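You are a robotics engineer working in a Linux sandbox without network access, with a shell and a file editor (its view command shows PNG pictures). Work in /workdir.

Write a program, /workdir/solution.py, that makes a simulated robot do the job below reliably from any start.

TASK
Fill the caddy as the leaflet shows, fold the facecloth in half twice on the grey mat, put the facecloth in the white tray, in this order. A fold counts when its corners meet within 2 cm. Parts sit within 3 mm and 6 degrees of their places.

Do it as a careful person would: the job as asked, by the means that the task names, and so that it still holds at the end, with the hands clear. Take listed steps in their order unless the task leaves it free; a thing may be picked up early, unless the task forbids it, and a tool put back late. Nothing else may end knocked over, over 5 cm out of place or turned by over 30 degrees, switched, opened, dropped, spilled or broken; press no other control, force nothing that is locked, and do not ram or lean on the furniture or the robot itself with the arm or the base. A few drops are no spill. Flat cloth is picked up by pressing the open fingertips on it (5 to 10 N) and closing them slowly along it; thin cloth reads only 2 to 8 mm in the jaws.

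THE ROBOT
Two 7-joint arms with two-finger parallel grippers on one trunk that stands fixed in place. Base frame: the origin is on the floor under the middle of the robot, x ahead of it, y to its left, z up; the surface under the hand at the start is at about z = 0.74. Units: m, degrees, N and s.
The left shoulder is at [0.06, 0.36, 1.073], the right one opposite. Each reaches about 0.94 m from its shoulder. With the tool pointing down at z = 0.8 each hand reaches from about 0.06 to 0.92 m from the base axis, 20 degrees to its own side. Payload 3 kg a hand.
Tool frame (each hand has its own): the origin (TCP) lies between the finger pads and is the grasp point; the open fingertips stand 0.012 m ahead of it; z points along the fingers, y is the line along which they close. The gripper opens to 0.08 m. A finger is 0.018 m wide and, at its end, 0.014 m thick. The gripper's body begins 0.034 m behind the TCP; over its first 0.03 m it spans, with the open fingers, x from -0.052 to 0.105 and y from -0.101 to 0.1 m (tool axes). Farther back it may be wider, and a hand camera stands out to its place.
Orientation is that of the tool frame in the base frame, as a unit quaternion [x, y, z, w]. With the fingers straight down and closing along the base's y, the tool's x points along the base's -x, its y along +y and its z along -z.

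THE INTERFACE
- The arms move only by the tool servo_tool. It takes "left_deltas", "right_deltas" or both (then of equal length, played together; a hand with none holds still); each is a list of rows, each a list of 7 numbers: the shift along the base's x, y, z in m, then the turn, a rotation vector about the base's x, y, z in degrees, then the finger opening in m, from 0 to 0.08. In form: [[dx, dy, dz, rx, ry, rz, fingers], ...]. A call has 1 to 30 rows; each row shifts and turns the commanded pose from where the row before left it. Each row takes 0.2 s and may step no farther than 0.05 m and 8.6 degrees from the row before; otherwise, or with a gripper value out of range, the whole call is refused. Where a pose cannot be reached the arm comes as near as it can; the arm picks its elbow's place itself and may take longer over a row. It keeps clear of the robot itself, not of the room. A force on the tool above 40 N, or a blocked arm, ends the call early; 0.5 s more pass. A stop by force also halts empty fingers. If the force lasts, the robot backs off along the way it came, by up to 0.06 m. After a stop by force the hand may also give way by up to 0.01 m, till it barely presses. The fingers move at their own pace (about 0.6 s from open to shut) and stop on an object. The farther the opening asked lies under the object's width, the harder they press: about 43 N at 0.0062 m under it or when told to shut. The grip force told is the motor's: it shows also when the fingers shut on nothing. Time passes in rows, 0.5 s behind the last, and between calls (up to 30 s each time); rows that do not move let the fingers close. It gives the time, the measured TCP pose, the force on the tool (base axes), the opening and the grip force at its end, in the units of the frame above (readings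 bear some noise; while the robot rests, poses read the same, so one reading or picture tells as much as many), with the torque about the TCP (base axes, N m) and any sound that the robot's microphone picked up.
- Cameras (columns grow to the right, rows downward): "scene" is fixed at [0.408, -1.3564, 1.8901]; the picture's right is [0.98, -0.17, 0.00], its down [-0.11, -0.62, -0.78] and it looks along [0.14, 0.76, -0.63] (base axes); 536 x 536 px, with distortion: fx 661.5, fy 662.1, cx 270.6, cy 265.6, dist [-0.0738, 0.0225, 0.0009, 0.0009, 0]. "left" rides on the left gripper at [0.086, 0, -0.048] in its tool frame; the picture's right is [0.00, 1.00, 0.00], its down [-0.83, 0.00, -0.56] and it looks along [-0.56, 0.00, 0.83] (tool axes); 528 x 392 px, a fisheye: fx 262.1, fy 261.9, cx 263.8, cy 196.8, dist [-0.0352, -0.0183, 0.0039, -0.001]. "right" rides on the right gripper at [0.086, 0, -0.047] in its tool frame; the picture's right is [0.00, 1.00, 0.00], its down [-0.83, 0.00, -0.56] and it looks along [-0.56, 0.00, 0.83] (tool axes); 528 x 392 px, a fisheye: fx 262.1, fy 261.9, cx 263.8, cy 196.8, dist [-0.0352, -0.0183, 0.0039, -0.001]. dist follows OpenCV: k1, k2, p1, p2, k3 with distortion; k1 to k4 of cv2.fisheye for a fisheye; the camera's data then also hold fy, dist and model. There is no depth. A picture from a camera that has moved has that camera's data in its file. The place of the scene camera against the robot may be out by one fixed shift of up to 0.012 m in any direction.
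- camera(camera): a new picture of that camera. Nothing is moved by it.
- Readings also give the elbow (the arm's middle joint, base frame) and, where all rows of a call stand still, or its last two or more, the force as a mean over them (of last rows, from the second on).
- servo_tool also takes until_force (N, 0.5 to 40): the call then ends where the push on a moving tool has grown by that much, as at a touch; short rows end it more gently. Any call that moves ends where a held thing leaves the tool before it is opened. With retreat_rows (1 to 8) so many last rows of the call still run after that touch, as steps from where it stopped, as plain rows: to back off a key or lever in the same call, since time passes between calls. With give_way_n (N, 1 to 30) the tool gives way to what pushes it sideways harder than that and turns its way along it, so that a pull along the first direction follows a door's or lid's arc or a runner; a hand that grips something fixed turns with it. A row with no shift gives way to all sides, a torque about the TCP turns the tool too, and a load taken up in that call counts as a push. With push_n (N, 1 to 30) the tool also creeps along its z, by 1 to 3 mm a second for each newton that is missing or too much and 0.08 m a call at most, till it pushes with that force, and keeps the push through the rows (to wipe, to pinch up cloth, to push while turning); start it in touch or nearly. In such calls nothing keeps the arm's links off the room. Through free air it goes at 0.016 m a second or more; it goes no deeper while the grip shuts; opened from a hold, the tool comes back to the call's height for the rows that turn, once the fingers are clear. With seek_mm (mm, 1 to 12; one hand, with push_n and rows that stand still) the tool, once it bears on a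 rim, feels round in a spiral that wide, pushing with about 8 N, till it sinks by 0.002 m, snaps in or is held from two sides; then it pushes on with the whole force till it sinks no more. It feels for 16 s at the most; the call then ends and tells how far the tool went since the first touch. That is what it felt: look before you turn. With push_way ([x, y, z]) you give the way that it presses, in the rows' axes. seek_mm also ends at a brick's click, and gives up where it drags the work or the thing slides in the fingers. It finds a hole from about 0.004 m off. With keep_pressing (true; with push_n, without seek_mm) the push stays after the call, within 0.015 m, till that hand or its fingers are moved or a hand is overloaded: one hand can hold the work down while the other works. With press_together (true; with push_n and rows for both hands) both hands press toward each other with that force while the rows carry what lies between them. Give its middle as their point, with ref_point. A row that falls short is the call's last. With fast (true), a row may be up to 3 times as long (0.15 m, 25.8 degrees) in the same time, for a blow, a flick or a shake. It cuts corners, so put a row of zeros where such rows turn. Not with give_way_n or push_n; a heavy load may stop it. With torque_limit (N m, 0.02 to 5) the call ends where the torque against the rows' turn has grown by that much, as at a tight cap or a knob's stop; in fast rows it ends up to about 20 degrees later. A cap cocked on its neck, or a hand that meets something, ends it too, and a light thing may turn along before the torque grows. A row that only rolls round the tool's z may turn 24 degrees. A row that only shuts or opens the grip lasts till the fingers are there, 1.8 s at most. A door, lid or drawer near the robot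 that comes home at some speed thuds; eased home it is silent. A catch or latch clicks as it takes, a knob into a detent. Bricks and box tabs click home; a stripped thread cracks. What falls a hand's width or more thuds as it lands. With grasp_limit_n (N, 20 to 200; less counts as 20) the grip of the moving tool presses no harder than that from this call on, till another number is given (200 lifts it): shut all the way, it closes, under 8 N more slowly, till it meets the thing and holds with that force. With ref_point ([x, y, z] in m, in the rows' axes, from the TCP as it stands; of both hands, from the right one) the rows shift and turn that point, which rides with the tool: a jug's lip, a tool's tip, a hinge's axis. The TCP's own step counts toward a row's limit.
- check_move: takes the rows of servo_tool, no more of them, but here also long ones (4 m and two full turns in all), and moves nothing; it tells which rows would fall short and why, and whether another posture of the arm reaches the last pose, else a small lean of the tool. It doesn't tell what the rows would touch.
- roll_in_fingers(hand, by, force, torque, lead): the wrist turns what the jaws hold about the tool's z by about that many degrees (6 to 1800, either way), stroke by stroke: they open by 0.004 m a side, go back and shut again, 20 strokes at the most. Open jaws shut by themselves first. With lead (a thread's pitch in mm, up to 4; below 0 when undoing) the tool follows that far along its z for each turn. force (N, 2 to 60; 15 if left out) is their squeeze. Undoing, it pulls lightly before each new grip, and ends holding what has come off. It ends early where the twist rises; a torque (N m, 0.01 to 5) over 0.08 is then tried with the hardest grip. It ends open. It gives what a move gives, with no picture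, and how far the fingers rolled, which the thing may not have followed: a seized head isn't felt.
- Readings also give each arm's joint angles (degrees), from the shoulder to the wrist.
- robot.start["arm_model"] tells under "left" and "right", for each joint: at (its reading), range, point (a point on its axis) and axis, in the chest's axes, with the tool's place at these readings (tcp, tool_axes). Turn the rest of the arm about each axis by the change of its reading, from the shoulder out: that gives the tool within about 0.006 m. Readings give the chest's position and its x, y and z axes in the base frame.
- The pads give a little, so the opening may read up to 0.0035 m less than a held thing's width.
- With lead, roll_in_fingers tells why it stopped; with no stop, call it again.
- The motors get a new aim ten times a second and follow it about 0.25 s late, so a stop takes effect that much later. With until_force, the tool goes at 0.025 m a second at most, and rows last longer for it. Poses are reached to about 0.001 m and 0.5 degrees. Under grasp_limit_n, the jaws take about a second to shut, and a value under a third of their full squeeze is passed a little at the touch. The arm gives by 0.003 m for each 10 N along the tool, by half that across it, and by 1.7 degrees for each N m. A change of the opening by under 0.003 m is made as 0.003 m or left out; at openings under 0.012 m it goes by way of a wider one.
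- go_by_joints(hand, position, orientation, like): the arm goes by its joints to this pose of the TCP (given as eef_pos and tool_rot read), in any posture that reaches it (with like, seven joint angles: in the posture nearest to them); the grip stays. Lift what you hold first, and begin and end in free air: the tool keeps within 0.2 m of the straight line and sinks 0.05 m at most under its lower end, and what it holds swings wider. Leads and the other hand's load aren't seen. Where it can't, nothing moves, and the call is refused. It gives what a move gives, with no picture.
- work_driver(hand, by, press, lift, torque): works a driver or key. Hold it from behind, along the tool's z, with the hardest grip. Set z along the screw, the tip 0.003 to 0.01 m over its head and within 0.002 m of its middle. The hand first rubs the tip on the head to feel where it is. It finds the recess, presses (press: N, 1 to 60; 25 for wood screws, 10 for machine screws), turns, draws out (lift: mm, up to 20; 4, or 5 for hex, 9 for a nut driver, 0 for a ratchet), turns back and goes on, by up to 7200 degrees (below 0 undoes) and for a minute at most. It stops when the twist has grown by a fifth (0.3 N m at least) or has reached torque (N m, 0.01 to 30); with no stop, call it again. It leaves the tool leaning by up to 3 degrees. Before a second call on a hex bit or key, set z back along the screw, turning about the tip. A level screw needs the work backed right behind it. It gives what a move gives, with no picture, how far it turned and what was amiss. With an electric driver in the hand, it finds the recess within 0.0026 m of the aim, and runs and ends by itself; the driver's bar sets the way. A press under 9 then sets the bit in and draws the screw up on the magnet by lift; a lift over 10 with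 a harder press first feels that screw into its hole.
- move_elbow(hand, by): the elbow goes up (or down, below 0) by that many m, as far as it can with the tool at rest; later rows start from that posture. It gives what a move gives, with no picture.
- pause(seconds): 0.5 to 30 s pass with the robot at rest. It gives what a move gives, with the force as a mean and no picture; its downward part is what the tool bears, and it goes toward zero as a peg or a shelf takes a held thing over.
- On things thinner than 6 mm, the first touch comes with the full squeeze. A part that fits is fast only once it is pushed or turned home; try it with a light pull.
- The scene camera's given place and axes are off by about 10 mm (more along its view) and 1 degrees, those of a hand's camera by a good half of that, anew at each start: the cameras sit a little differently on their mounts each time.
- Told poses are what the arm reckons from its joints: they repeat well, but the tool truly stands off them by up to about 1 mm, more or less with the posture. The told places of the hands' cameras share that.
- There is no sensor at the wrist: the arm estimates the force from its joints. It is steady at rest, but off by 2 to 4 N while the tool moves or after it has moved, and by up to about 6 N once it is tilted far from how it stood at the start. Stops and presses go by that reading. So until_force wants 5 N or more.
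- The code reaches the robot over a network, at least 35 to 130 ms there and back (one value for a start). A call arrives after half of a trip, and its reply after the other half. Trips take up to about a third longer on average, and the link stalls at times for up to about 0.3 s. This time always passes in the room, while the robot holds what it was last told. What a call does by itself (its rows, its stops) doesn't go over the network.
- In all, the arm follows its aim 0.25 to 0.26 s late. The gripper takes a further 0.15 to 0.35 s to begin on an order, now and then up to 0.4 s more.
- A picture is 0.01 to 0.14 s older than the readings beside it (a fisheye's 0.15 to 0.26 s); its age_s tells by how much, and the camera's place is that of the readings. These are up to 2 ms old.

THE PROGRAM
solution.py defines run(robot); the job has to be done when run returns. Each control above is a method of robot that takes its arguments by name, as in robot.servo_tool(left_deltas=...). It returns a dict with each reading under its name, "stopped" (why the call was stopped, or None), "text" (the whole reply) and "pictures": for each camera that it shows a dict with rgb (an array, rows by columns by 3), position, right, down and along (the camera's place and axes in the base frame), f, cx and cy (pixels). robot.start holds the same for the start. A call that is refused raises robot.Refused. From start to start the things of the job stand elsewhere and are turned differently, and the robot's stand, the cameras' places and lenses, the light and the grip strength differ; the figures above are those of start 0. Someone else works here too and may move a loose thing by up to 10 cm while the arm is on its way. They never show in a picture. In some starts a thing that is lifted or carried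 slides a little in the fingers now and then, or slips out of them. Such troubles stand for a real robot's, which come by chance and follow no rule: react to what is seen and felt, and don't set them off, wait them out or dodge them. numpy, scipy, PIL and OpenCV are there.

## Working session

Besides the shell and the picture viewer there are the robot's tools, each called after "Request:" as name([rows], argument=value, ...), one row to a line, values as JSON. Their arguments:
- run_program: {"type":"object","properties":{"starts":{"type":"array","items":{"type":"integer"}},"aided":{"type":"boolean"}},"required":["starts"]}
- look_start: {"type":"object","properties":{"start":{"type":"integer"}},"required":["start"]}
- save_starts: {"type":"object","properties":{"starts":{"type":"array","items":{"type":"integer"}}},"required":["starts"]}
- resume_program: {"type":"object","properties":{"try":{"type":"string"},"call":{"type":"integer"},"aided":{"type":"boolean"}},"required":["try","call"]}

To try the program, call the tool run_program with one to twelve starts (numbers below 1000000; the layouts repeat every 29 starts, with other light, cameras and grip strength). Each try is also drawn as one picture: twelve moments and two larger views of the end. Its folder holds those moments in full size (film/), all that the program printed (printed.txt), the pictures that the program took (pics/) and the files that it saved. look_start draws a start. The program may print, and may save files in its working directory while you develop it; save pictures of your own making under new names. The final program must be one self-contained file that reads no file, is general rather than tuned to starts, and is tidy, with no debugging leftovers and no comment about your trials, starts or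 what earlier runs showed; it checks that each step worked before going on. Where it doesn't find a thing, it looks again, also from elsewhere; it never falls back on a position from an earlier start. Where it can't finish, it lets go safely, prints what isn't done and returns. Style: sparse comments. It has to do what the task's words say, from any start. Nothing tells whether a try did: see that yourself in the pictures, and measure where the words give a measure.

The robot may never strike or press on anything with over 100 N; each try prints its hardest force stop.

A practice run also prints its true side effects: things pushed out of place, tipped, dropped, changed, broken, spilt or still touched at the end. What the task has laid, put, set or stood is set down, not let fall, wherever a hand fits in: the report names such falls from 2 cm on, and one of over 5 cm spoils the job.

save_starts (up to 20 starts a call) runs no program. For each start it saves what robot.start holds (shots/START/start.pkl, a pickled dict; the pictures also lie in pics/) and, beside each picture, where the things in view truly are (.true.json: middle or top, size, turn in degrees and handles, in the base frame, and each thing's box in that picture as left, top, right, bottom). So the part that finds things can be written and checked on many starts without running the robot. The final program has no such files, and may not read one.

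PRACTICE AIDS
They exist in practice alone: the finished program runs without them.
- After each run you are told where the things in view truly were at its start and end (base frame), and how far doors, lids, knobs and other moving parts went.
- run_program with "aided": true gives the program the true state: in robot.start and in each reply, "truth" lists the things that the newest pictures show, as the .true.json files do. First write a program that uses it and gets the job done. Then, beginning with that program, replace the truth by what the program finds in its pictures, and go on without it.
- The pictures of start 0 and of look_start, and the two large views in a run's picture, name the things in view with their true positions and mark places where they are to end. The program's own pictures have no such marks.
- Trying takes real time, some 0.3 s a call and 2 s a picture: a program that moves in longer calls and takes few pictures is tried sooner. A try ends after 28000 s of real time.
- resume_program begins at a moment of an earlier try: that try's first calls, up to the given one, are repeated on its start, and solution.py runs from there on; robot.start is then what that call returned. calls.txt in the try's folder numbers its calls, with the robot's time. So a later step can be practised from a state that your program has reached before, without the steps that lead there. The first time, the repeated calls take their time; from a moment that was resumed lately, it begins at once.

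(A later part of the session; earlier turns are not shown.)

```bash
cd /workdir; ls; ls src; wc -l src/*; cat src/60_cloth.py
```

```text
__pycache__
ba.py
ba2.py
cam.py
col.py
corr0L.npy
crop.py
dev.py
ed.py
last.sh
mk.sh
mkx.py
mont.py
pics
runs
sc.py
shots
show.py
showm.py
sideview.py
sm.py
sol_keep.py
solution.py
src
src_old1
start0
sv.py
sv2.py
sv3.py
t.py
t1.py
t10.py
t11.py
t12.py
t13.py
t14.py
t15.py
t16.py
t17.py
t18.py
t19.py
t2.py
t20.py
t21.py
t22.py
t23.py
t24.py
t3.py
t30.py
t31.py
t32.py
t33.py
t34.py
t35.py
t4.py
t5.py
t6.py
t7.py
t8.py
t9.py
tab.py
tail.py
tr.py
trace.py
tv.py
tv2.py
v
vw.py
x1.py
x10.py
x2.py
x3.py
x4.py
x5.py
x6.py
x7.py
x8.py
x9.py
xb2.py
xbase.py
xc.py
xcloth.py
xkey.py
xo.py
xs.py
xs0.py
10_shapes.py
20_vision.py
25_search.py
30_arms.py
40_plan.py
45_bench.py
50_caddy.py
55_outline.py
60_cloth.py
90_run.py
  148 src/10_shapes.py
  219 src/20_vision.py
  114 src/25_search.py
  121 src/30_arms.py
  103 src/40_plan.py
  184 src/45_bench.py
  259 src/50_caddy.py
   63 src/55_outline.py
  260 src/60_cloth.py
    8 src/90_run.py
 1479 total


# By the number of folds: the size of the cloth's outline and the heights of its corners.
CLOTH = {0: ((0.284, 0.301), (0.744, 0.744, 0.744, 0.744)),
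         1: ((0.148, 0.303), (0.748, 0.748, 0.748, 0.746)),
         2: ((0.15, 0.16), (0.755, 0.753, 0.753, 0.755))}
AHEAD = heading(0)
PRESS = {'push_way': [0, 0, -1]}
V = dict(sy=0.01, bl=0.002, br=0.0045, bite=0.036, short=0.051, ddx=0.0, uf=10, dx=0.035, tl=15, zend=0.774, grip=(0.042, -0.018), drag=(1, 0), L=0.12, f=12, w=0.07)


class Folder:
    """Folds the facecloth and lays it in the tray."""

    def __init__(self, bench):
        self.bench, self.arms = bench, bench.arms
        self.centre, self.folds = bench.mat.p[:2], 0

    def outline(self):
        """Look down on the cloth, from more sides if need be, and tell from its size how often it is folded."""
        views = []
        for yaw in (0, 60, -60, 0):
            height, back = (0.93, 0.01) if self.folds and len(views) != 1 else (1.0, 0.066)
            views.append(self.bench.view_from('right', at(self.centre - heading(yaw) * back, height), yaw))
            rough = rough_patch(views, self.centre, 0.747)
            if not rough:
                continue
            self.centre = rough.middle
            self.folds = min(CLOTH, key=lambda folds: abs(np.log(rough.size.prod() / np.prod(CLOTH[folds][0]))))
            patch, count = traced_patch(rough, views, CLOTH[self.folds][1])
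            if count == 4:
                trace('outline', self.folds, np.round(patch.corners * 1000, 1).tolist(), patch.size * 1000, patch.yaw)
                truth_cloth(self.folds)
                return patch
        raise Trouble('the facecloth was not found')

    def look_again(self, patch, hands):
        """The outline as the hands see it from close by; raises if the cloth has been moved."""
        near, count = traced_patch(patch, [self.arms.look(hand) for hand in hands], CLOTH[self.folds][1])
        trace('near', count, np.round((near.corners - patch.corners) * 1000, 1).tolist())
        if not count or np.linalg.norm(near.corners - patch.corners, axis=1).sum() > 0.009 * count:
            raise Trouble('the facecloth has moved')
        return near

    def hover(self, poses, opening):
        arms = self.arms
        arms.travel({hand: [(at(arms.aim[hand][0], max(arms.aim[hand][0][2], CRUISE)), None, None),
                            (at(p, CRUISE), q, opening), (p, None, None)] for hand, (p, q) in poses.items()},
                    rest=2, grasp_limit_n=200)

    def press(self, places, force):
        """Set the open fingertips on the cloth."""
        self.arms.travel({hand: [(p + 0.02 * UP, None, None)] for hand, p in places.items()})
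        self.arms.travel({hand: [(p, None, None)] for hand, p in places.items()}, step=0.01)
        self.arms.move(dict.fromkeys(places, [(None, None, None)] * 6), push_n=force, **PRESS)

    def pinch(self, places, force):
        """Press on the cloth and gather it between the fingers."""
        self.press(places, force)
        closing = [(None, None, opening) for opening in np.linspace(self.arms.asked['right'], 0, 11)[1:]]
        self.arms.move(dict.fromkeys(places, closing), rest=3, push_n=force, **PRESS)
        self.arms.move(dict.fromkeys(places, [(None, None, 0)]), rest=2)

    def unpinch(self, hands, width):
        """Spread the gathered cloth flat again and lift the hands off it."""
        arms = self.arms
        arms.move(dict.fromkeys(hands, [(None, None, 0)] * 4), push_n=V['uf'], **PRESS)
        opening = [(None, None, opening) for opening in np.linspace(0.025, width + 0.004, 9)]
        arms.move(dict.fromkeys(hands, opening), rest=3, push_n=V['uf'], **PRESS)
        arms.move({hand: [(arms.aim[hand][0] + 0.07 * UP, None, None)] for hand in hands}, step=0.015)

    def holds(self, hands, least):
        trace('holds', [self.arms.opening(hand) for hand in hands])
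        return all(self.arms.opening(hand) > least for hand in hands)

    def is_crowded(self, patch):
        """Whether the sides of the flat cloth are too near other things, or too far off, for both hands."""
        others = self.bench.others()
        sides = np.vstack([np.linspace(*patch.corners[pair], 20) for pair in ([0, 3], [1, 2])])
        hands = [attitude(patch.yaw + 90 * SIDE[hand]).apply(hand_points(0.055))
                 + at(patch.ends[hand] - SIDE[hand] * 0.018 * patch.left, 0.755) for hand in HANDS]
        return (gap(np.c_[sides, np.full(len(sides), 0.745)], others).min() < 0.005
                or gap(np.vstack(hands), others).min() < 0.012
                or min(spare_reach(hand, at(patch.ends[hand], 0.755), attitude()) for hand in HANDS) < 0.01)

    def drag(self, hand, start, end, yaw, turn, opening):
        """Press the fingertips on the flat cloth and draw it along."""
        self.hover({hand: (at(start, 0.85), attitude(yaw))}, opening)
        self.press({hand: at(start, 0.766)}, 8)
        self.arms.go(hand, at(end, self.arms.aim[hand][0][2]), attitude(yaw + turn), step=0.005, push_n=8, **PRESS)
        self.arms.shift(hand, 0.07 * UP, step=0.015)

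    def arrange(self, patch):
        """Give the flat cloth room, or draw a ruck out of one of its sides; gives whether there was any need."""
        if self.is_crowded(patch):
            self.centre = self.bench.mat.p[:2] + (0, -0.005)
            self.drag('right', patch.middle, self.centre, patch.yaw, -patch.yaw, 0.07)
            return True
        for hand, corner, side in zip(HANDS, patch.corners, patch.sides[::2]):
            missing = CLOTH[0][0][0] - side
            if missing > 0.005:
                start = corner + 0.045 * patch.ahead - 0.025 * SIDE[hand] * patch.left
                self.bench.park('right' if hand == 'left' else 'left')
                self.drag(hand, start, start - (missing + 0.004) * patch.ahead, patch.yaw + 90 * SIDE[hand], 0, 0.02)
                return True
        return False

    def first_fold(self, patch):
        """Lift the cloth by the middles of its sides, so that it hangs in two, and lay it down toward the robot."""
        arms, mat = self.arms, self.bench.mat

        def grips(patch):
            return {hand: patch.ends[hand] - SIDE[hand] * 0.018 * patch.left + beyond * patch.ahead
                    for hand, beyond in zip(HANDS, (V['bl'], V['br']))}

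        for hand in HANDS[::-1]:
            p = grips(patch)[hand] + 0.04 * SIDE[hand] * patch.left
            self.hover({hand: (at(p, 0.9), attitude(patch.yaw + 90 * SIDE[hand]))}, 0.055)
        self.hover({hand: (at(p, 0.82), None) for hand, p in grips(patch).items()}, 0.055)
        places = grips(self.look_again(patch, HANDS))
        self.pinch({hand: at(p, 0.766) for hand, p in places.items()}, 9)
        if not self.holds(HANDS, 0.002):
            self.unpinch(HANDS, 0.055)
            raise Trouble('the facecloth was missed')
        arms.travel({hand: [(at(p - SIDE[hand] * 0.003 * patch.left, 0.9), None, None)] for hand, p in places.items()},
                    step=0.012)
        half = np.linalg.norm(places['left'] - places['right']) / 2 - 0.003

        def laying(hand, share):
            p = mat.p[:2] + (0.137 * share - 0.15, V['sy'] + SIDE[hand] * half)
            q = leaning(attitude(90 * SIDE[hand]), -AHEAD, max(0, 15 - 19 * share))
            return at(p, 0.772 + 0.1195 * share), q, None

        arms.travel({hand: [laying(hand, 1)] for hand in HANDS}, step=0.015, rest=3)
        arms.travel({hand: [laying(hand, share) for share in np.linspace(1, 0, 9)[1:]] for hand in HANDS},
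                    step=0.012, rest=2)
        arms.move(dict.fromkeys(HANDS, [(None, None, 0.035)]), rest=2)
        arms.move({hand: [(arms.aim[hand][0] + (-0.02, 0, 0.06), None, None)] for hand in HANDS}, step=0.015)
        self.centre, self.folds = mat.p[:2] + (-0.045, 0.01), 1

    def second_fold(self, patch):
        """Pin the left end with one finger, push its edge up with the other, and turn it over onto the right end."""
        arms, left, bite = self.arms, patch.left, V['bite']
        edge = patch.ends['left'] + V['dx'] * patch.ahead
        end = patch.ends['right'] + V['short'] * left + (V['dx'] + V['ddx']) * patch.ahead
        openings = np.r_[np.arange(bite + 0.006, 0.011, -0.004), 0]

        def scooping(opening, rise=0.0):
            half = max(opening, 0.008) / 2
            return at(edge + left * (half + 0.0025 - bite), 0.75 + 0.122 * half + rise)

        def turning_over(angle, pitch):
            start = scooping(0)[:2]
            z = 0.758 + (V['zend'] - 0.758) * angle / np.pi + 0.1 * np.sin(angle)
            lean = 7 - (7 + V['tl']) * np.clip((angle - 0.17) / 2.27, 0, 1)
            q = leaning(attitude(patch.yaw, pitch), left, lean)
            return at(start + (end - start) * (1 - np.cos(angle)) / 2, z), q, None

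        def spare(hand, pitch):
            first, last = turning_over(0, pitch), turning_over(np.pi, pitch)
            return min(spare_reach(hand, scooping(openings[0]), first[1]), spare_reach(hand, *last[:2]), 0.006)

        hand, pitch = max(((hand, pitch) for pitch in range(0, 16, 3) for hand in HANDS[::-1]), key=lambda way: spare(*way))
        trace('scoop', hand, pitch, spare(hand, pitch))
        arc = [turning_over(angle, pitch) for angle in np.radians([5, *range(15, 151, 15), 162, 172, 180])]
        if hand == 'left':
            self.bench.park('right')
        self.hover({hand: (scooping(openings[0], 0.08), arc[0][1])}, openings[0])
        self.look_again(patch, [hand])
        arms.travel({hand: [(scooping(openings[0], 0.024), None, None)]})
        arms.go(hand, scooping(openings[0]), step=0.006, rest=2)
        arms.move({hand: [(scooping(now), None, then) for now, then in zip(openings, np.r_[openings[1:], 0])]}, rest=3)
        arms.go(hand, opening=0)
        arms.move({hand: arc[:2]}, step=0.02, rest=1)
        if not self.holds([hand], 0.004):
            arms.move({hand: [arc[0], (None, None, 0.045)]}, step=0.01, rest=3)
            raise Trouble('the end of the facecloth was missed')
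        arms.travel({hand: arc[2:]}, step=0.02, rest=2)
        arms.go(hand, opening=0.035, rest=3)
        arms.shift(hand, at(-0.03 * left, 0.04), step=0.012)
        self.centre, self.folds = patch.middle - 0.075 * left, 2

    def way_down(self, z):
        """Poses that set the hanging cloth's lower end in the tray and draw the rest out flat from there."""
        tray, grip, drag, length = self.bench.tray, np.array(V['grip']), unit(V['drag']), V['L']

        def reaching(p, yaw):
            towards = unit((shoulder('right') - p)[:2])
            turns = [leaning(attitude(yaw), towards, lean) for lean in range(0, 46, 3)]
            return next((q for q in turns if spare_reach('right', p, q) > 0.004), turns[-1])

        def way(yaw):
            frame = np.array([heading(yaw), heading(yaw + 90)])
            end, slope = at(tray.p[:2] + grip @ frame, z), at(-drag @ frame * length * 1.1, length)
            points = [end + slope + 0.05 * UP, *(end + slope * share for share in np.linspace(1, 0, 5))]
            return [(p, reaching(p, yaw), None) for p in points]

        def awkwardness(poses):
            tilts = [abs(q.as_matrix()[2, :2]) for _, q, _ in poses]
            return (tilts[-1] + 0.2 * tilts[1]) @ [1, 3] + 1e-3 * abs(yaw_of('right', poses[-1][1]))

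        return min((way(yaw) for yaw in wrap(tray.yaw, 90) + np.arange(-90, 181, 90) if -100 < yaw < 185), key=awkwardness)

    def into_tray(self, patch):
        """Gather all layers near their open edge, carry them over and lay them out in the tray."""
        arms, frame = self.arms, np.array([patch.ahead, patch.left])
        grip, drag, length, width = np.array(V['grip']), unit(V['drag']), V['L'], V['w']
        place = patch.middle + grip @ frame
        self.hover({'right': (at(place, 0.85), attitude(patch.yaw))}, width)
        self.look_again(patch, ['right'])
        self.pinch({'right': at(place, 0.776)}, V['f'])
        if not self.holds(['right'], 0.012):
            self.unpinch(['right'], width)
            raise Trouble('not all layers of the facecloth were caught')
        z = arms.aim['right'][0][2] + 0.014
        trail = -drag @ frame * length
        arms.travel({'right': [(at(place + 0.6 * trail, z + length), None, None),
                               (at(place + trail, z + length + 0.07), None, None)]}, step=0.012, rest=1)
        for _ in range(3):
            way, aimed = self.way_down(z), self.bench.tray.p
            trace('way', [(round(yaw_of('right', q)), round(np.degrees(np.arccos(min(1, -q.apply(UP)[2]))))) for _, q, _ in way[::5]])
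            arms.travel({'right': way[:1]}, step=0.02, rest=2)
            self.bench.track_tray([arms.look('right')])
            trace('tray', (self.bench.tray.p - aimed) * 1000, self.bench.tray.support)
            if np.linalg.norm(self.bench.tray.p - aimed) < 0.01:
                break
        arms.travel({'right': self.way_down(z)[1:]}, step=0.01, rest=2)
        self.unpinch(['right'], width)
        self.centre = self.bench.tray.p[:2]

    def let_go(self):
        """Lay down what the hands still hold, in the tray or on the mat."""
        arms, bench = self.arms, self.bench
        holding = [hand for hand in HANDS if arms.asked[hand] == 0]
        for hand in holding:
            p = arms.aim[hand][0]
            if np.linalg.norm((p - bench.tray.p)[:2]) > 0.06 and abs(p - bench.mat.p)[:2].max() > 0.17:
                arms.move({hand: [(at(p, 0.96), None, None), (at(bench.mat.p, 0.96), attitude(), None)]}, step=0.02)
        if holding:
            arms.move({hand: [(at(arms.aim[hand][0], 0.77), None, None)] for hand in holding}, step=0.005, until_force=7)
            arms.move(dict.fromkeys(holding, [(None, None, 0.05)]), rest=3)

    def fold_and_stow(self):
        bench = self.bench
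        for attempt in range(12):
            bench.park('left')
            if self.arms.is_twisted('right'):
                bench.park('right')
            patch = self.outline()
            if abs(patch.sides - np.tile(CLOTH[self.folds][0], 2)).max() > 0.03:
                raise Trouble('the facecloth does not lie neatly')
            if self.folds == 2 and np.linalg.norm(patch.middle - bench.tray.p[:2]) < 0.03:
                return
            try:
                if self.folds or attempt > 4 or not self.arrange(patch):
                    (self.first_fold, self.second_fold, self.into_tray)[self.folds](patch)
            except Trouble as trouble:
                trace('TROUBLE', trouble)
                self.let_go()
        raise Trouble('the facecloth could not be taken')
```

```bash
cd /workdir; cat xs.py; cat mkx.py; cat last.sh; cat mk.sh; cat tail.py; cat src/90_run.py
```

```text
def rel(tag, yaw=None, look=True, F=None):
    if look: F.arms.look('right')
    t=[t for t in _LOG[-1]['truth'] or [] if t['name']=='facecloth']
    if not t: trace('@@',tag,'unseen'); return
    t=t[0]; c=np.array(t['own_corners']); p,q=F.arms.pose('right'); R=spin(-(yaw_of('right',q) if yaw is None else yaw))
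    m=np.round(R.apply(c-c[1])*1000).astype(int)
    trace('@@',tag,'c0',m[0].tolist(),'c2',m[2].tolist(),'c3',m[3].tolist(),'MAX',round(1000*max(np.linalg.norm((a-b)[:2]) for a in c for b in c)),'c1-tcp',np.round(R.apply(c[1]-p)*1000).astype(int).tolist(),'top',t['top_z'],t['lies_open'],'op',F.arms.opening('right'),'Fz',F.arms.state['right_contact_force'][2],'pic',len(_LOG)-1)

def spine(F, patch, centre, yaw, floor):
    arms, left, bite = F.arms, patch.left, V['sb']
    edge = patch.ends['left'] + V['sx'] * patch.ahead
    openings = np.r_[np.arange(bite + 0.01, 0.02, -0.004), 0]
    sl = np.sin(np.radians(V['sl']))
    q = leaning(attitude(patch.yaw), left, V['sl'])
    def scooping(opening, rise=0.0):
        half = max(opening, 0.016) / 2
        return at(edge + left * (half + 0.012 * sl - bite), V['sz'] + 0.012 - sl * half + rise)
    F.hover({'right': (scooping(openings[0], 0.08), q)}, openings[0])
    arms.travel({'right': [(scooping(openings[0], 0.04), None, None)]})
    arms.go('right', scooping(openings[0]), step=0.006, rest=2)
    trace('down', arms.state['right_contact_force'])
    arms.move({'right': [(scooping(now), None, then) for now, then in zip(openings, np.r_[openings[1:], 0])]}, rest=3)
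    arms.go('right', opening=0, rest=2)
    if V['peek']: rel('clamped', F=F)
    start = scooping(0)[:2]
    arms.travel({'right': [(at(start - left * 0.035, 0.83), None, None), (at(start - left * 0.1, 0.89), attitude(patch.yaw), None), (at(start - left * 0.1, 0.93), None, None)]}, step=0.012, rest=2)
    rel('hang', F=F)
    l2 = heading(yaw + 90); base = centre + V['sx'] * heading(yaw)
    way = [(at(base + l2 * y, floor + z), leaning(attitude(yaw), l2, lean), None) for y, z, lean in V['way']]
    arms.travel({'right': [(at(way[0][0], 0.93), way[0][1], None)]}, step=0.02, rest=3)
    arms.travel({'right': way}, step=0.01, rest=2)
    if V['peek']: rel('laid', F=F)
    arms.go('right', opening=V['so'], rest=4)
    arms.shift('right', at(V['sout'] * l2, 0.05), step=0.01)
    F.centre = centre

V.update(sb=0.045, sx=0.0, sl=14, sz=0.753, so=0.04, sout=0.005, peek=True,
         way=[(-0.075, 0.15, 0), (-0.04, 0.125, 0), (0.0, 0.09, 3), (0.03, 0.05, 10), (0.042, 0.024, 14)])

def trials(F):
    b = F.bench; patch = F.outline(); rel('start', patch.yaw, False, F)
    for k, v in enumerate(TRIALS):
        V.update(v); trace('TRIAL', v)
        last = k == len(TRIALS) - 1
        yaw = wrap(b.tray.yaw + V.get('ty', 0), 90) if last else 0
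        spine(F, patch, b.tray.p[:2] if last else b.mat.p[:2] + (-0.04, -0.07), yaw, 0.744 if last else 0.74)
        F.bench.view_from("right", at(F.centre - (0.01, 0), 0.93), 0); rel('end', yaw, False, F)
        if not last: patch = F.outline()


def corner(F, patch, centre, yaw, floor):
    arms, bite = F.arms, V['cb']
    out = heading(patch.yaw - 45); tip = patch.corners[2]
    openings = np.r_[np.arange(bite + 0.008, 0.02, -0.004), 0]
    sl = np.sin(np.radians(V['sl']))
    q = leaning(attitude(patch.yaw + 45), out, V['sl'])
    def scooping(opening, rise=0.0):
        half = max(opening, 0.016) / 2
        return at(tip + out * (half + 0.012 * sl - bite), V['cz'] + 0.012 + sl * half + rise)
    F.hover({'right': (scooping(openings[0], 0.08), q)}, openings[0])
    arms.travel({'right': [(scooping(openings[0], 0.04), None, None)]})
    arms.go('right', scooping(openings[0]), step=0.006, rest=2)
    trace('@@ start down', arms.state['right_contact_force'])
    arms.move({'right': [(scooping(now), None, then) for now, then in zip(openings, np.r_[openings[1:], 0])]}, rest=3)
    arms.go('right', opening=0, rest=2)
    if V['peek']: rel('clamped', patch.yaw, F=F)
    start = scooping(0)[:2]; d = heading(yaw - 45); top = floor + V['cway'][0][1]
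    way = [(at(centre + d * y, floor + z), leaning(attitude(yaw + 45), d, lean), None) for y, z, lean in V['cway']]
    arms.travel({'right': [(at(start - out * (top - 0.77) * 0.5, top), attitude(patch.yaw + 45), None)]}, step=0.012, rest=1)
    arms.travel({'right': way[:1]}, step=0.012, rest=1)
    rel('hang', yaw, F=F)
    arms.travel({'right': way[1:]}, step=0.01, rest=2)
    if V['peek']: rel('laid', yaw, F=F)
    arms.go('right', opening=V['so'], rest=4)
    arms.shift('right', at(V['sout'] * d, 0.05), step=0.01)
    F.centre = centre

V.update(cb=0.06, cz=0.741, fn='spine')

def trials(F):
    b = F.bench; patch = F.outline(); rel('start', patch.yaw, False, F)
    for k, v in enumerate(TRIALS):
        V.update(v); trace('TRIAL', v)
        last = k == len(TRIALS) - 1
        yaw = wrap(b.tray.yaw, 90) + V.get('ty', 0) if last else V.get('my', 0)
        globals()[V['fn']](F, patch, b.tray.p[:2] if last else patch.middle + V.get('by', (0, 0)), yaw, 0.744 if last else 0.74)
        F.bench.view_from("right", at(F.centre - (0.01, 0), 0.93), 0); rel('end', yaw, False, F)
        if not last: patch = F.outline()


def tow(F, patch, centre, yaw, floor):
    arms, left, bite = F.arms, patch.left, V['sb']
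    edge = patch.ends['left'] + V['sx'] * patch.ahead
    openings = np.r_[np.arange(bite + 0.01, 0.02, -0.004), 0]
    sl = np.sin(np.radians(V['sl'])); h = patch.yaw + 90; hy = V['hy']
    pose = lambda h, lean: leaning(attitude(h + hy), heading(h), lean)
    def scooping(opening, rise=0.0):
        half = max(opening, 0.016) / 2
        return at(edge + left * (half + 0.012 * sl - bite), V['sz'] + 0.012 - sl * half + rise)
    F.hover({'right': (scooping(openings[0], 0.08), pose(h, V['sl']))}, openings[0])
    arms.travel({'right': [(scooping(openings[0], 0.04), None, None)]})
    arms.go('right', scooping(openings[0]), step=0.006, rest=2)
    arms.move({'right': [(scooping(now), None, then) for now, then in zip(openings, np.r_[openings[1:], 0])]}, rest=3)
    arms.go('right', opening=0, rest=2)
    if V['peek']: rel('clamped', patch.yaw, F=F)
    r = 0.042; c = scooping(0)[:2] - r * left; z = V['tz']; final = yaw + 90; d = heading(final)
    way = [(at(c + r * left, z), pose(h, V['tl']), None)]
    marks = []
    for k in range(200):
        along = (c - centre) @ d
        carrot = centre + d * min(along + 0.05, 0.05)
        want = wrap(bearing(carrot - c) - h)
        if abs(want) > 90 and h > 0: want = -90
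        elif along > -0.004: break
        h += np.clip(want, -6, 6); c = c + 0.004 * heading(h) * (1 + (abs(want) < 6))
        way.append((at(c + r * heading(h), z), pose(h, V['tl']), None))
    n = len(way)
    for k in range(1, 5):
        p, q, _ = way[-k]; way[-k] = (at(p, floor + 0.024 + (z - floor - 0.024) * (k - 1) / 4), q, None)
    way[-1] = (at(centre + d * V['te'], floor + 0.024), pose(final, V['sl']), None)
    cuts = [0, *([n // 3, n - 14] if n > 30 and V['peek'] else []), n]
    for a, b in zip(cuts, cuts[1:]):
        arms.travel({'right': way[a:b]}, step=0.012, rest=1)
        if V['peek']: rel('hang' if b < n else 'laid', yaw_of('right', way[b - 1][1]) - hy - 90, F=F)
    arms.go('right', opening=V['so'], rest=4)
    arms.shift('right', at(V['sout'] * d, 0.05), step=0.01)
    F.centre = centre

V.update(hy=90, tz=0.815, tl=14, te=0.045)
# usage: mk(plan, full) ; plan: {layout: dict of V overrides}
from tab import truth as truth0
import os
def mk(plan, full=False, base={}, extra=''):
    tab={tuple(truth0(s%29)['tray']['top'][:2]):v for s,v in plan.items()}
    src='''

def truth_cloth(tag):
    t=[t for t in _LOG[-1]['truth'] or [] if t['name']=='facecloth']
    if not t: return
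    t=t[0]; c=np.array(t['own_corners'])[:,:2]
    trace('##',tag,np.round(c*1000).astype(int).tolist(),'top',t['top_z'],t['lies_open'])
TAB=%r
_run0=run
def run(robot):
    V.update(%r)
    t=[t for t in robot.start.get('truth') or [] if t['name']=='tray']
    v=min(TAB.items(),key=lambda kv:np.hypot(*np.subtract(kv[0],t[0]['top'][:2])))[1] if t and TAB else {}
    V.update(v); trace('VAR',str(v).replace(' ','').replace("'",''))
    if not %r: Filler.fill=lambda s: None
    _run0(robot)
'''%(tab,base,full)+extra
    open('xc.py','w').write(src); os.system('./mk.sh xc.py')
C=dict(grip=(0,-0.006),drag=(0,1),L=0.07); F=dict(grip=(0.042,-0.018),drag=(1,0),L=0.12); N=dict(grip=(-0.04,-0.004),drag=(-1,0.6),L=0.12)

def mkr(r,s,tag,nth,body,files=()):
    """resume harness: state at the nth picture with that tag"""
    from dev import load,rdir
    L=load(rdir(r,s)); l=[x for x in L if x['tag']==tag][nth]
    eye={h:(e[0].tolist(),e[1].tolist()) for h,e in l['eye'].items()}; th={n:(p.tolist(),q.tolist()) for n,(p,q) in l['things'].items()}
    cl=[t for t in l['truth'] if t['name']=='facecloth'][0]['centre'][:2]
    src='''

def truth_cloth(tag):
    t=[t for t in _LOG[-1]['truth'] or [] if t['name']=='facecloth']
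    if not t: return
    t=t[0]; c=np.array(t['own_corners'])[:,:2]
    trace('##',tag,np.round(c*1000).astype(int).tolist(),'top',t['top_z'],t['lies_open'])
def run(robot):
    b=Bench(Arms(robot))
    for h,(e,t) in %r.items(): b.arms.eyes[h].error=np.array(e); b.arms.eyes[h].table=np.array(t)
    for n,(p,q) in %r.items(): b.things[n].p=np.array(p); b.things[n].q=Rot.from_quat(q); b.found.add(n)
    F=Folder(b); F.centre=np.array(%r); F.folds=1
    body(F)
'''%(eye,th,cl)+body
    open('xc.py','w').write(src); os.system('./mk.sh '+' '.join(files)+' xc.py'); print('resume at',l['n'])
#!/bin/sh
for d in $(ls -d runs/${1:-$(ls runs | tail -1 | cut -c1-3)}_*); do echo $d; grep "@@ \(${2:-start\|end\|laid\|hang\|clamped}\)\|Error\|Trouble\|TROUBLE\| short " $d/out.txt | cut -d' ' -f3- | tr -d '[],' | sed 's/ Fz.*//' | cut -c1-130; done
#!/bin/sh
cd /workdir; cat src/*.py "$@" tail.py > solution.py; python3 -m py_compile solution.py


import pickle, inspect, traceback
np.set_printoptions(precision=1,suppress=True,linewidth=200)
_LOG=[]; _T=[0.0]; _B=[None]
def trace(*a):
    with open('out.txt','a') as f: print(f'{_T[0]:.1f}',*[round(float(x),3) if isinstance(x,(float,np.floating)) else x for x in a],file=f)
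class _Spy:
    def __init__(s,r): s.r=r; s.start=r.start; s.st=r.start; s.n=0
    def __getattr__(s,name):
        def call(**k):
            a=getattr(s.r,name)(**k); s.n+=1; st=[f.function for f in inspect.stack(0)[1:8]]
            who=next((f for f in st if f not in('look','move','go','travel','shift','view_from','views_round','<listcomp>','<dictcomp>')),'')
            if name=='camera':
                b=_B[0]; fr=[f.frame.f_locals for f in inspect.stack(0)[1:8]]; th=next((f['thing'].name for f in fr if isinstance(f.get('thing'),Thing)),'')
                _LOG.append(dict(tag=who,thing=th,n=s.n,cam=k['camera'],pic=a['pictures'][k['camera']],st={u:v for u,v in s.st.items() if u not in('pictures','truth')},truth=a.get('truth'),
                   eye={h:(e.error,e.table) for h,e in b.arms.eyes.items()},things={n:(t.p,t.q.as_quat()) for n,t in b.things.items() if n in b.found},hold=None))
                with open('log.pkl','ab') as f: pickle.dump(_LOG[-1],f)
                trace('  pic',len(_LOG)-1,'call',s.n,who,th)
            elif 'time' in a:
                s.st=a; _T[0]=a['time']
                if name!='servo_tool' or a['stopped'] and 'until_force' not in k or 'push_n' in k:
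                    trace('  call',s.n,who,*[f"{h[0]} {a[h+'_eef_pos']} F{a[h+'_contact_force']} op{a[h+'_opening']} g{a[h+'_grip_force']}" for h in HANDS if h+'_deltas' in k],(a['stopped'] or '')[:60])
            return a
        return call
_init=Bench.__init__
def _i(s,*a): _B[0]=s; _init(s,*a)
Bench.__init__=_i
_run=run
def run(robot):
    try: _run(_Spy(robot))
    except Exception: trace(traceback.format_exc()); print(traceback.format_exc()[-90:])


def run(robot):
    bench = Bench(Arms(robot))
    bench.survey()
    Filler(bench).fill()
    Folder(bench).fold_and_stow()
    bench.park('right')
```

```bash
cd /workdir; cat src/30_arms.py; cat src/45_bench.py
```

```text
class Trouble(Exception):
    """A step that didn't work."""


def attitude(yaw=0.0, pitch=0.0):
    """Fingers down and closing along y, then leaning away from the camera's side and turned about the vertical."""
    return Rot.from_euler('ZY', [yaw, -pitch], degrees=True) * Rot.from_quat([0, 1, 0, 0])


def leaning(q, towards, degrees):
    """The attitude q with the wrist moved over towards a level direction."""
    return Rot.from_rotvec(np.radians(degrees) * np.array([-towards[1], towards[0], 0])) * q


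def shoulder(hand):
    return np.array([0.06, 0.36 * SIDE[hand], 1.073])


def spare_reach(hand, p, q):
    fingers = q.apply(UP)
    wrist = p - 0.207 * fingers - shoulder(hand)
    along = (wrist * fingers).sum(-1)
    across = np.sqrt(np.maximum((wrist ** 2).sum(-1) - along ** 2, 0))
    return 0.708 - np.hypot(along, across - 0.088)


def yaw_of(hand, q):
    """The turn of a hand about the vertical, within the range of its wrist."""
    middle = -40 * SIDE[hand]
    return wrap(bearing(q.apply([0, 1, 0])) - 90 - middle) + middle


def turning(hand, start, end, least=1):
    """The number of steps of a turn that stays within the wrist's range, and the attitudes on its way."""
    turn = yaw_of(hand, end) - yaw_of(hand, start)
    lean = (spin(-turn) * end * start.inv()).as_rotvec()
    angle = np.hypot(turn, np.degrees(np.linalg.norm(lean))) + 0.1 * abs(turn) * np.linalg.norm(lean)
    count = max(least, int(np.ceil(angle / 7.5 - 1e-6)))
    return count, [spin(turn * t) * Rot.from_rotvec(lean * t) * start for t in np.linspace(0, 1, count + 1)]


class Arms:
    """Moves both hands through absolute poses and takes their pictures."""

    def __init__(self, robot):
        self.robot = robot
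        self.state = robot.start
        self.aim = {hand: self.pose(hand) for hand in HANDS}
        self.asked = {hand: 0.08 for hand in HANDS}
        self.eyes = {hand: Eye() for hand in HANDS}

    def pose(self, hand):
        return np.array(self.state[hand + '_eef_pos']), Rot.from_quat(self.state[hand + '_tool_rot'])

    def opening(self, hand):
        return self.state[hand + '_opening']

    def look(self, hand):
        picture = self.robot.camera(camera=hand)['pictures'][hand]
        return View(picture, self.eyes[hand], self.pose(hand), self.opening(hand))

    def rows(self, paths, step, rest):
        rows = {hand: [] for hand in paths}
        for leg in zip(*paths.values()):
            starts, count = dict(self.aim), 1
            for hand, (p, q, opening) in zip(paths, leg):
                p0, q0 = starts[hand]
                self.aim[hand] = p, q = p0 if p is None else np.array(p, float), q0 if q is None else q
                count = max(count, int(np.ceil(np.linalg.norm(p - p0) / step - 1e-6)), turning(hand, q0, q)[0])
                if opening is not None:
                    self.asked[hand] = float(np.clip(opening, 0, 0.08))
            for hand in paths:
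                (p0, q0), (p, q) = starts[hand], self.aim[hand]
                way = turning(hand, q0, q, count)[1]
                rows[hand] += [[*((p - p0) / count), *(b * a.inv()).as_rotvec(degrees=True), self.asked[hand]]
                               for a, b in zip(way, way[1:])]
        return {hand: rows[hand] + [[0] * 6 + [self.asked[hand]]] * rest for hand in paths}

    def move(self, paths, step=0.04, rest=0, **options):
        """Follow waypoints (position, attitude, opening; None keeps it). Gives why it ended early, or None."""
        rows, halted = self.rows(paths, step, rest), False
        for i in range(0, len(rows[next(iter(paths))]), 30):
            self.state = self.robot.servo_tool(**{hand + '_deltas': rows[hand][i:i + 30] for hand in paths}, **options)
            halted = 'out of reach' in self.state['text']
            if halted or self.state['stopped']:
                break
        why, pushing = self.state['stopped'], 'push_n' in options
        for hand in paths:
            p, q = self.pose(hand)
            off, turned = np.linalg.norm(p - self.aim[hand][0]), (q * self.aim[hand][1].inv()).magnitude()
            free = np.linalg.norm(self.state[hand + '_contact_force']) < 5
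            if not pushing and (off > (0.008 if halted else 0.02) or turned > 0.07):
                trace('short', hand, (p - self.aim[hand][0]) * 1000, np.degrees(turned), why, self.state[hand + '_joint angles'])
                why = why or 'the arm fell short'
            if why or halted or pushing or (free and off > 0.0015):
                self.aim[hand] = (p, q)
        return why

    def go(self, hand, p=None, q=None, opening=None, **options):
        return self.move({hand: [(p, q, opening)]}, **options)

    def travel(self, paths, **options):
        why = self.move(paths, **options)
        if why:
            raise Trouble(why)

    def is_twisted(self, hand):
        """Whether the shoulder has swung round towards the end of its range."""
        first, second = self.state[hand + '_joint angles'][:2]
        return abs(first) > 100 or second < -30

    def untwist(self, hand, p, q):
        trace('UNTWIST', hand, self.state[hand + '_joint angles'])
        self.state = self.robot.go_by_joints(hand=hand, position=p.tolist(), orientation=q.as_quat().tolist(),
                                             like=[0, 10, 0, 115, 0, 55, 0])
        self.aim[hand] = self.pose(hand)

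    def shift(self, hand, by, **options):
        return self.go(hand, self.aim[hand][0] + by, **options)


CRUISE = 0.885
PLY = 0.005


class Bench:
    """What stands on the table, and how it is found."""

    def __init__(self, arms):
        self.arms = arms
        self.things = {name: Thing(name) for name in SHAPES}
        self.caddy, self.mat, self.tray = (self.things[name] for name in ('caddy', 'mat', 'tray'))
        self.found, self.seated = set(), []

    def others(self, *names):
        return [self.things[name] for name in self.things if name in self.found - {'mat', *names}]

    def back_edge(self):
        """How far ahead the table is known to be free of the leaflet."""
        return max(self.caddy.points()[:, 0].max(), self.mat.p[0] + 0.17) + 0.015

    def park(self, hand):
        arms = self.arms
        p, aside = arms.aim[hand][0], np.array([0.63, 0.5 * SIDE[hand], 1.0])
        if np.linalg.norm(p - aside) > 0.01:
            arms.move({hand: [(at(p, max(p[2], 0.93)), None, None), (aside, attitude(), 0.08)]})
        if arms.is_twisted(hand):
            arms.untwist(hand, aside, attitude())

    def view_from(self, hand, p, yaw=0, opening=0.08):
        """A picture from a pose, or from as near to it as the arm reaches."""
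        p, q, now = np.array(p, float), attitude(yaw), self.arms.aim[hand][0]
        p[0] = min(p[0], self.back_edge() - 0.04) if 'caddy' in self.found else p[0]
        p -= unit(at(p - shoulder(hand), 0)) * max(0, 0.005 - spare_reach(hand, p, q))
        self.arms.move({hand: [(at(now, max(now[2], CRUISE)), None, None), (at(p, max(p[2], CRUISE)), q, opening),
                               (p, None, None)]}, rest=1)
        return self.arms.look(hand)

    def views_round(self, hand, centre, height, opening=0.08):
        return [self.view_from(hand, at(centre[:2] - heading(yaw) * 0.3 * (height - 0.8), height), yaw, opening)
                for yaw in (60, 0, -60)]

    def locate(self, thing, views, centre, reach, least=0.55):
        """Look for a thing that stands near a point; gives whether it was found."""
        others, step = self.others(thing.name), 0.006 if thing.radius < 0.1 else 0.012
        places = grid(np.subtract(centre[:2], reach), np.add(centre[:2], reach), step)
        places[:, 2] = TABLE + PLY * (thing.radius < 0.1) * self.over_cloth(places)
        places = places[(gap(places + 0.004 * UP, others) > 0.006) & (places[:, 0] > self.mat.p[0] - 0.185)]
        result = standing(thing, views, places, step, others)
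        if result.support > least:
            thing.take_pose(result)
            self.found.add(thing.name)
        return result.support > least

    def over_cloth(self, places):
        return (abs(places - self.mat.p)[..., :2] < 0.135).all(-1)

    def survey(self):
        """Find everything, from other places too if the first pictures lack the mat, the tray or the caddy."""
        for look, wanted in ((self.survey_right, {'mat', 'tray'}), (self.survey_left, {'caddy'})):
            for offset in np.array([(0, 0, 0), (0.03, -0.08, 0.03), (-0.03, 0.08, -0.03)]):
                if not wanted <= self.found:
                    look(offset)
            if not wanted <= self.found:
                raise Trouble(f'the {min(wanted - self.found)} was not found')
            self.park('right')

    def survey_right(self, offset):
        views = [self.view_from('right', p + offset, yaw) for p, yaw in
                 (((0.6, -0.22, 1.02), 0), ((0.68, -0.33, 0.98), 65), ((0.62, -0.02, 1.0), -55))]
        places = grid((0.6, -0.32), (0.86, 0.2), 0.014)
        search(self.mat, views, places, 0.014, [0])
        views += [self.view_from('right', at(self.mat.p + by, 0.91), yaw) for by, yaw in
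                  (((-0.06, -0.1, 0), -25), ((-0.03, -0.16, 0), 60))]
        calibrate(self.arms.eyes['right'], views, self.mat, places, [0], [0])
        if self.mat.support > 0.3:
            self.found.add('mat')
            self.locate(self.tray, views, self.mat.p + (0.08, -0.4, 0), 0.18, 0.4)
            self.locate(self.things['lid'], views, (0.7, -0.33), (0.22, 0.38))

    def survey_left(self, offset):
        views = [self.view_from('left', p + offset, yaw) for p, yaw in
                 (((0.68, 0.5, 1.0), -65), ((0.58, 0.34, 1.02), 0), ((0.68, 0.24, 1.0), 65))]
        places = grid((0.58, 0.0), (0.95, 0.62), 0.014)
        search(self.caddy, views, places, 0.014)
        views += [self.view_from('left', at(self.caddy.p + (-0.03, -0.01 * side, 0), 0.89), 65 * side)
                  for side in (1, 0, -1)]
        calibrate(self.arms.eyes['left'], views, self.caddy, places, None, [0, 180])
        if self.caddy.support > 0.6:
            self.found.add('caddy')
            for name in ('bottle', 'block', 'bowl', 'dropper', 'brush', 'tub', 'jar'):
                self.locate(self.things[name], views[:3], (0.7, 0.35), (0.2, 0.4))

    def track_caddy(self, views):
        """Fit the caddy where it was, or else search round there; what is in it goes along."""
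        caddy, others = self.caddy.copy(), self.others('caddy')
        if fit(caddy, views, ON_TABLE, (6, 3, 2), others) < 0.5:
            places = grid(self.caddy.p - 0.13, self.caddy.p + 0.13, 0.012)
            yaws = self.caddy.yaw + np.arange(-45, 46, 15)
            caddy = standing(caddy, views, places, 0.012, self.others('caddy', *self.seated), yaws)
        if caddy.support < 0.5:
            return False
        self.caddy.take_pose(caddy)
        for name in self.seated:
            self.things[name].take_pose(seat_of(name, caddy))
        return True

    def track_tray(self, views):
        """Fit the tray where it was, or else search round there, leaving aside what the cloth hides."""
        for view in views:
            view.known_clear = view.clear * (cv2.dilate(view.share['cloth'], np.ones((7, 7))) < 0.5)
        tray = self.tray.copy()
        if fit(tray, views, ON_TABLE, (8, 5, 3, 2)) > 0.5:
            self.tray.take_pose(tray)
        else:
            self.locate(self.tray, views, self.tray.p, 0.13, 0.4)

    def is_there(self, thing, view):
        """Fit a standing thing near where it is thought to be; gives whether it is there."""
        fits = [thing.copy(), thing.copy()]
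        for guess, reaches in zip(fits, ((3, 3, 2), (10, 5, 3, 2))):
            fit(guess, [view], ON_TABLE, reaches, self.others(thing.name))
        guess = max(fits, key=lambda result: result.support)
        trace('there', thing.name, fits[0].support, fits[1].support, (guess.p - thing.p) * 1000)
        if guess.support < 0.45 or likeness(guess, [view], guess.p[None], guess.q)[0] < 0.2:
            return False
        thing.take_pose(guess)
        return True

    def is_seated(self, thing, views):
        """Whether the pictures show a thing upright and all the way down in its place in the caddy."""
        seat, others = seat_of(thing.name, self.caddy), self.others(thing.name)
        fits = [Thing(thing.name, seat.p + rise * UP, seat.q, seat.sunk - rise) for rise in (0, seat.sunk)]
        for guess in fits:
            fit(guess, views, (0.002, 0.002, 0.003, 4, 6, 3), (4, 3, 2), others, axes=seat.q)
        seen = max(fits, key=lambda guess: guess.support + 0.05 * (guess is fits[0]))
        off = np.linalg.norm(seen.middle - seat.middle)
        trace('seen', thing.name, seen.support, fits[1].support, off * 1000, seen.tilt)
        if seen.support < 0.55 or off > 0.004 or seen.tilt > (10 if thing.name == 'brush' else 4.5):
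            return False
        thing.take_pose(seat)
        self.found.add(thing.name)
        return True

    def neighbours_moved(self, view, target):
        """Find anew the loose things near the target that are plainly no longer where they were."""
        moved = False
        for thing in self.others(target.name, 'caddy', 'tray', *self.seated):
            was = thing.p
            if np.linalg.norm(was - target.p) < 0.2 and thing.tilt < 1 and view.shows(thing, self.others(thing.name)):
                if likeness(thing, [view], was[None], thing.q)[0] < 0.1 and self.locate(thing, [view], was, 0.12, 0.7):
                    trace('neighbour', thing.name, (thing.p - was) * 1000)
                    moved |= np.linalg.norm(thing.p - was) > 0.008
        return moved

    def find(self, hand, thing):
        """Look from several sides for a thing, however it stands or lies, first near where it last was."""
        self.found.discard(thing.name)
        known = thing.p[0] > 0.3
        centre = thing.middle if known else np.array([0.66, 0.33 * SIDE[hand], TABLE])
        for reach, height in ((0.13, 0.9), (0.3, 1.0)) if known else ((0.35, 1.0),):
            views = self.views_round(hand, centre, height)
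            if hand == 'left' and self.track_caddy(views) and thing.sunk and self.is_seated(thing, views):
                return
            if self.locate(thing, views, centre, reach, 0.75):
                return
            others = self.others(thing.name)
            on_table, seat = Thing(thing.name), seat_of(thing.name, self.caddy)
            self.locate(on_table, views, centre, reach)
            self.found.discard(thing.name)
            on_caddy = standing(thing, views, self.caddy.world(grid((-0.115, -0.065), (0.12, 0.07), 0.006, 0.024)),
                                0.006, others)
            guesses = [Thing(thing.name, seat.p + share * seat.sunk * UP, seat.q) for share in (0.5, 1)]
            anyhow = fallen(thing, views, centre, reach, others, guesses)
            thing.take_pose(max(on_table, on_caddy, anyhow, key=lambda found: found.support - 0.06 * (found is anyhow)))
            trace('find', thing.name, on_table.support, on_caddy.support, anyhow.support, anyhow.middle * 1000, anyhow.tilt)
            if thing.support > 0.55:
                if thing.name == 'block' and thing.tilt > 90:
                    thing.place(thing.middle, thing.q * Rot.from_euler('x', np.pi))
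                self.found.add(thing.name)
                return
        thing.take_pose(Thing(thing.name, centre))
        raise Trouble(f'the {thing.name} was not found')
```

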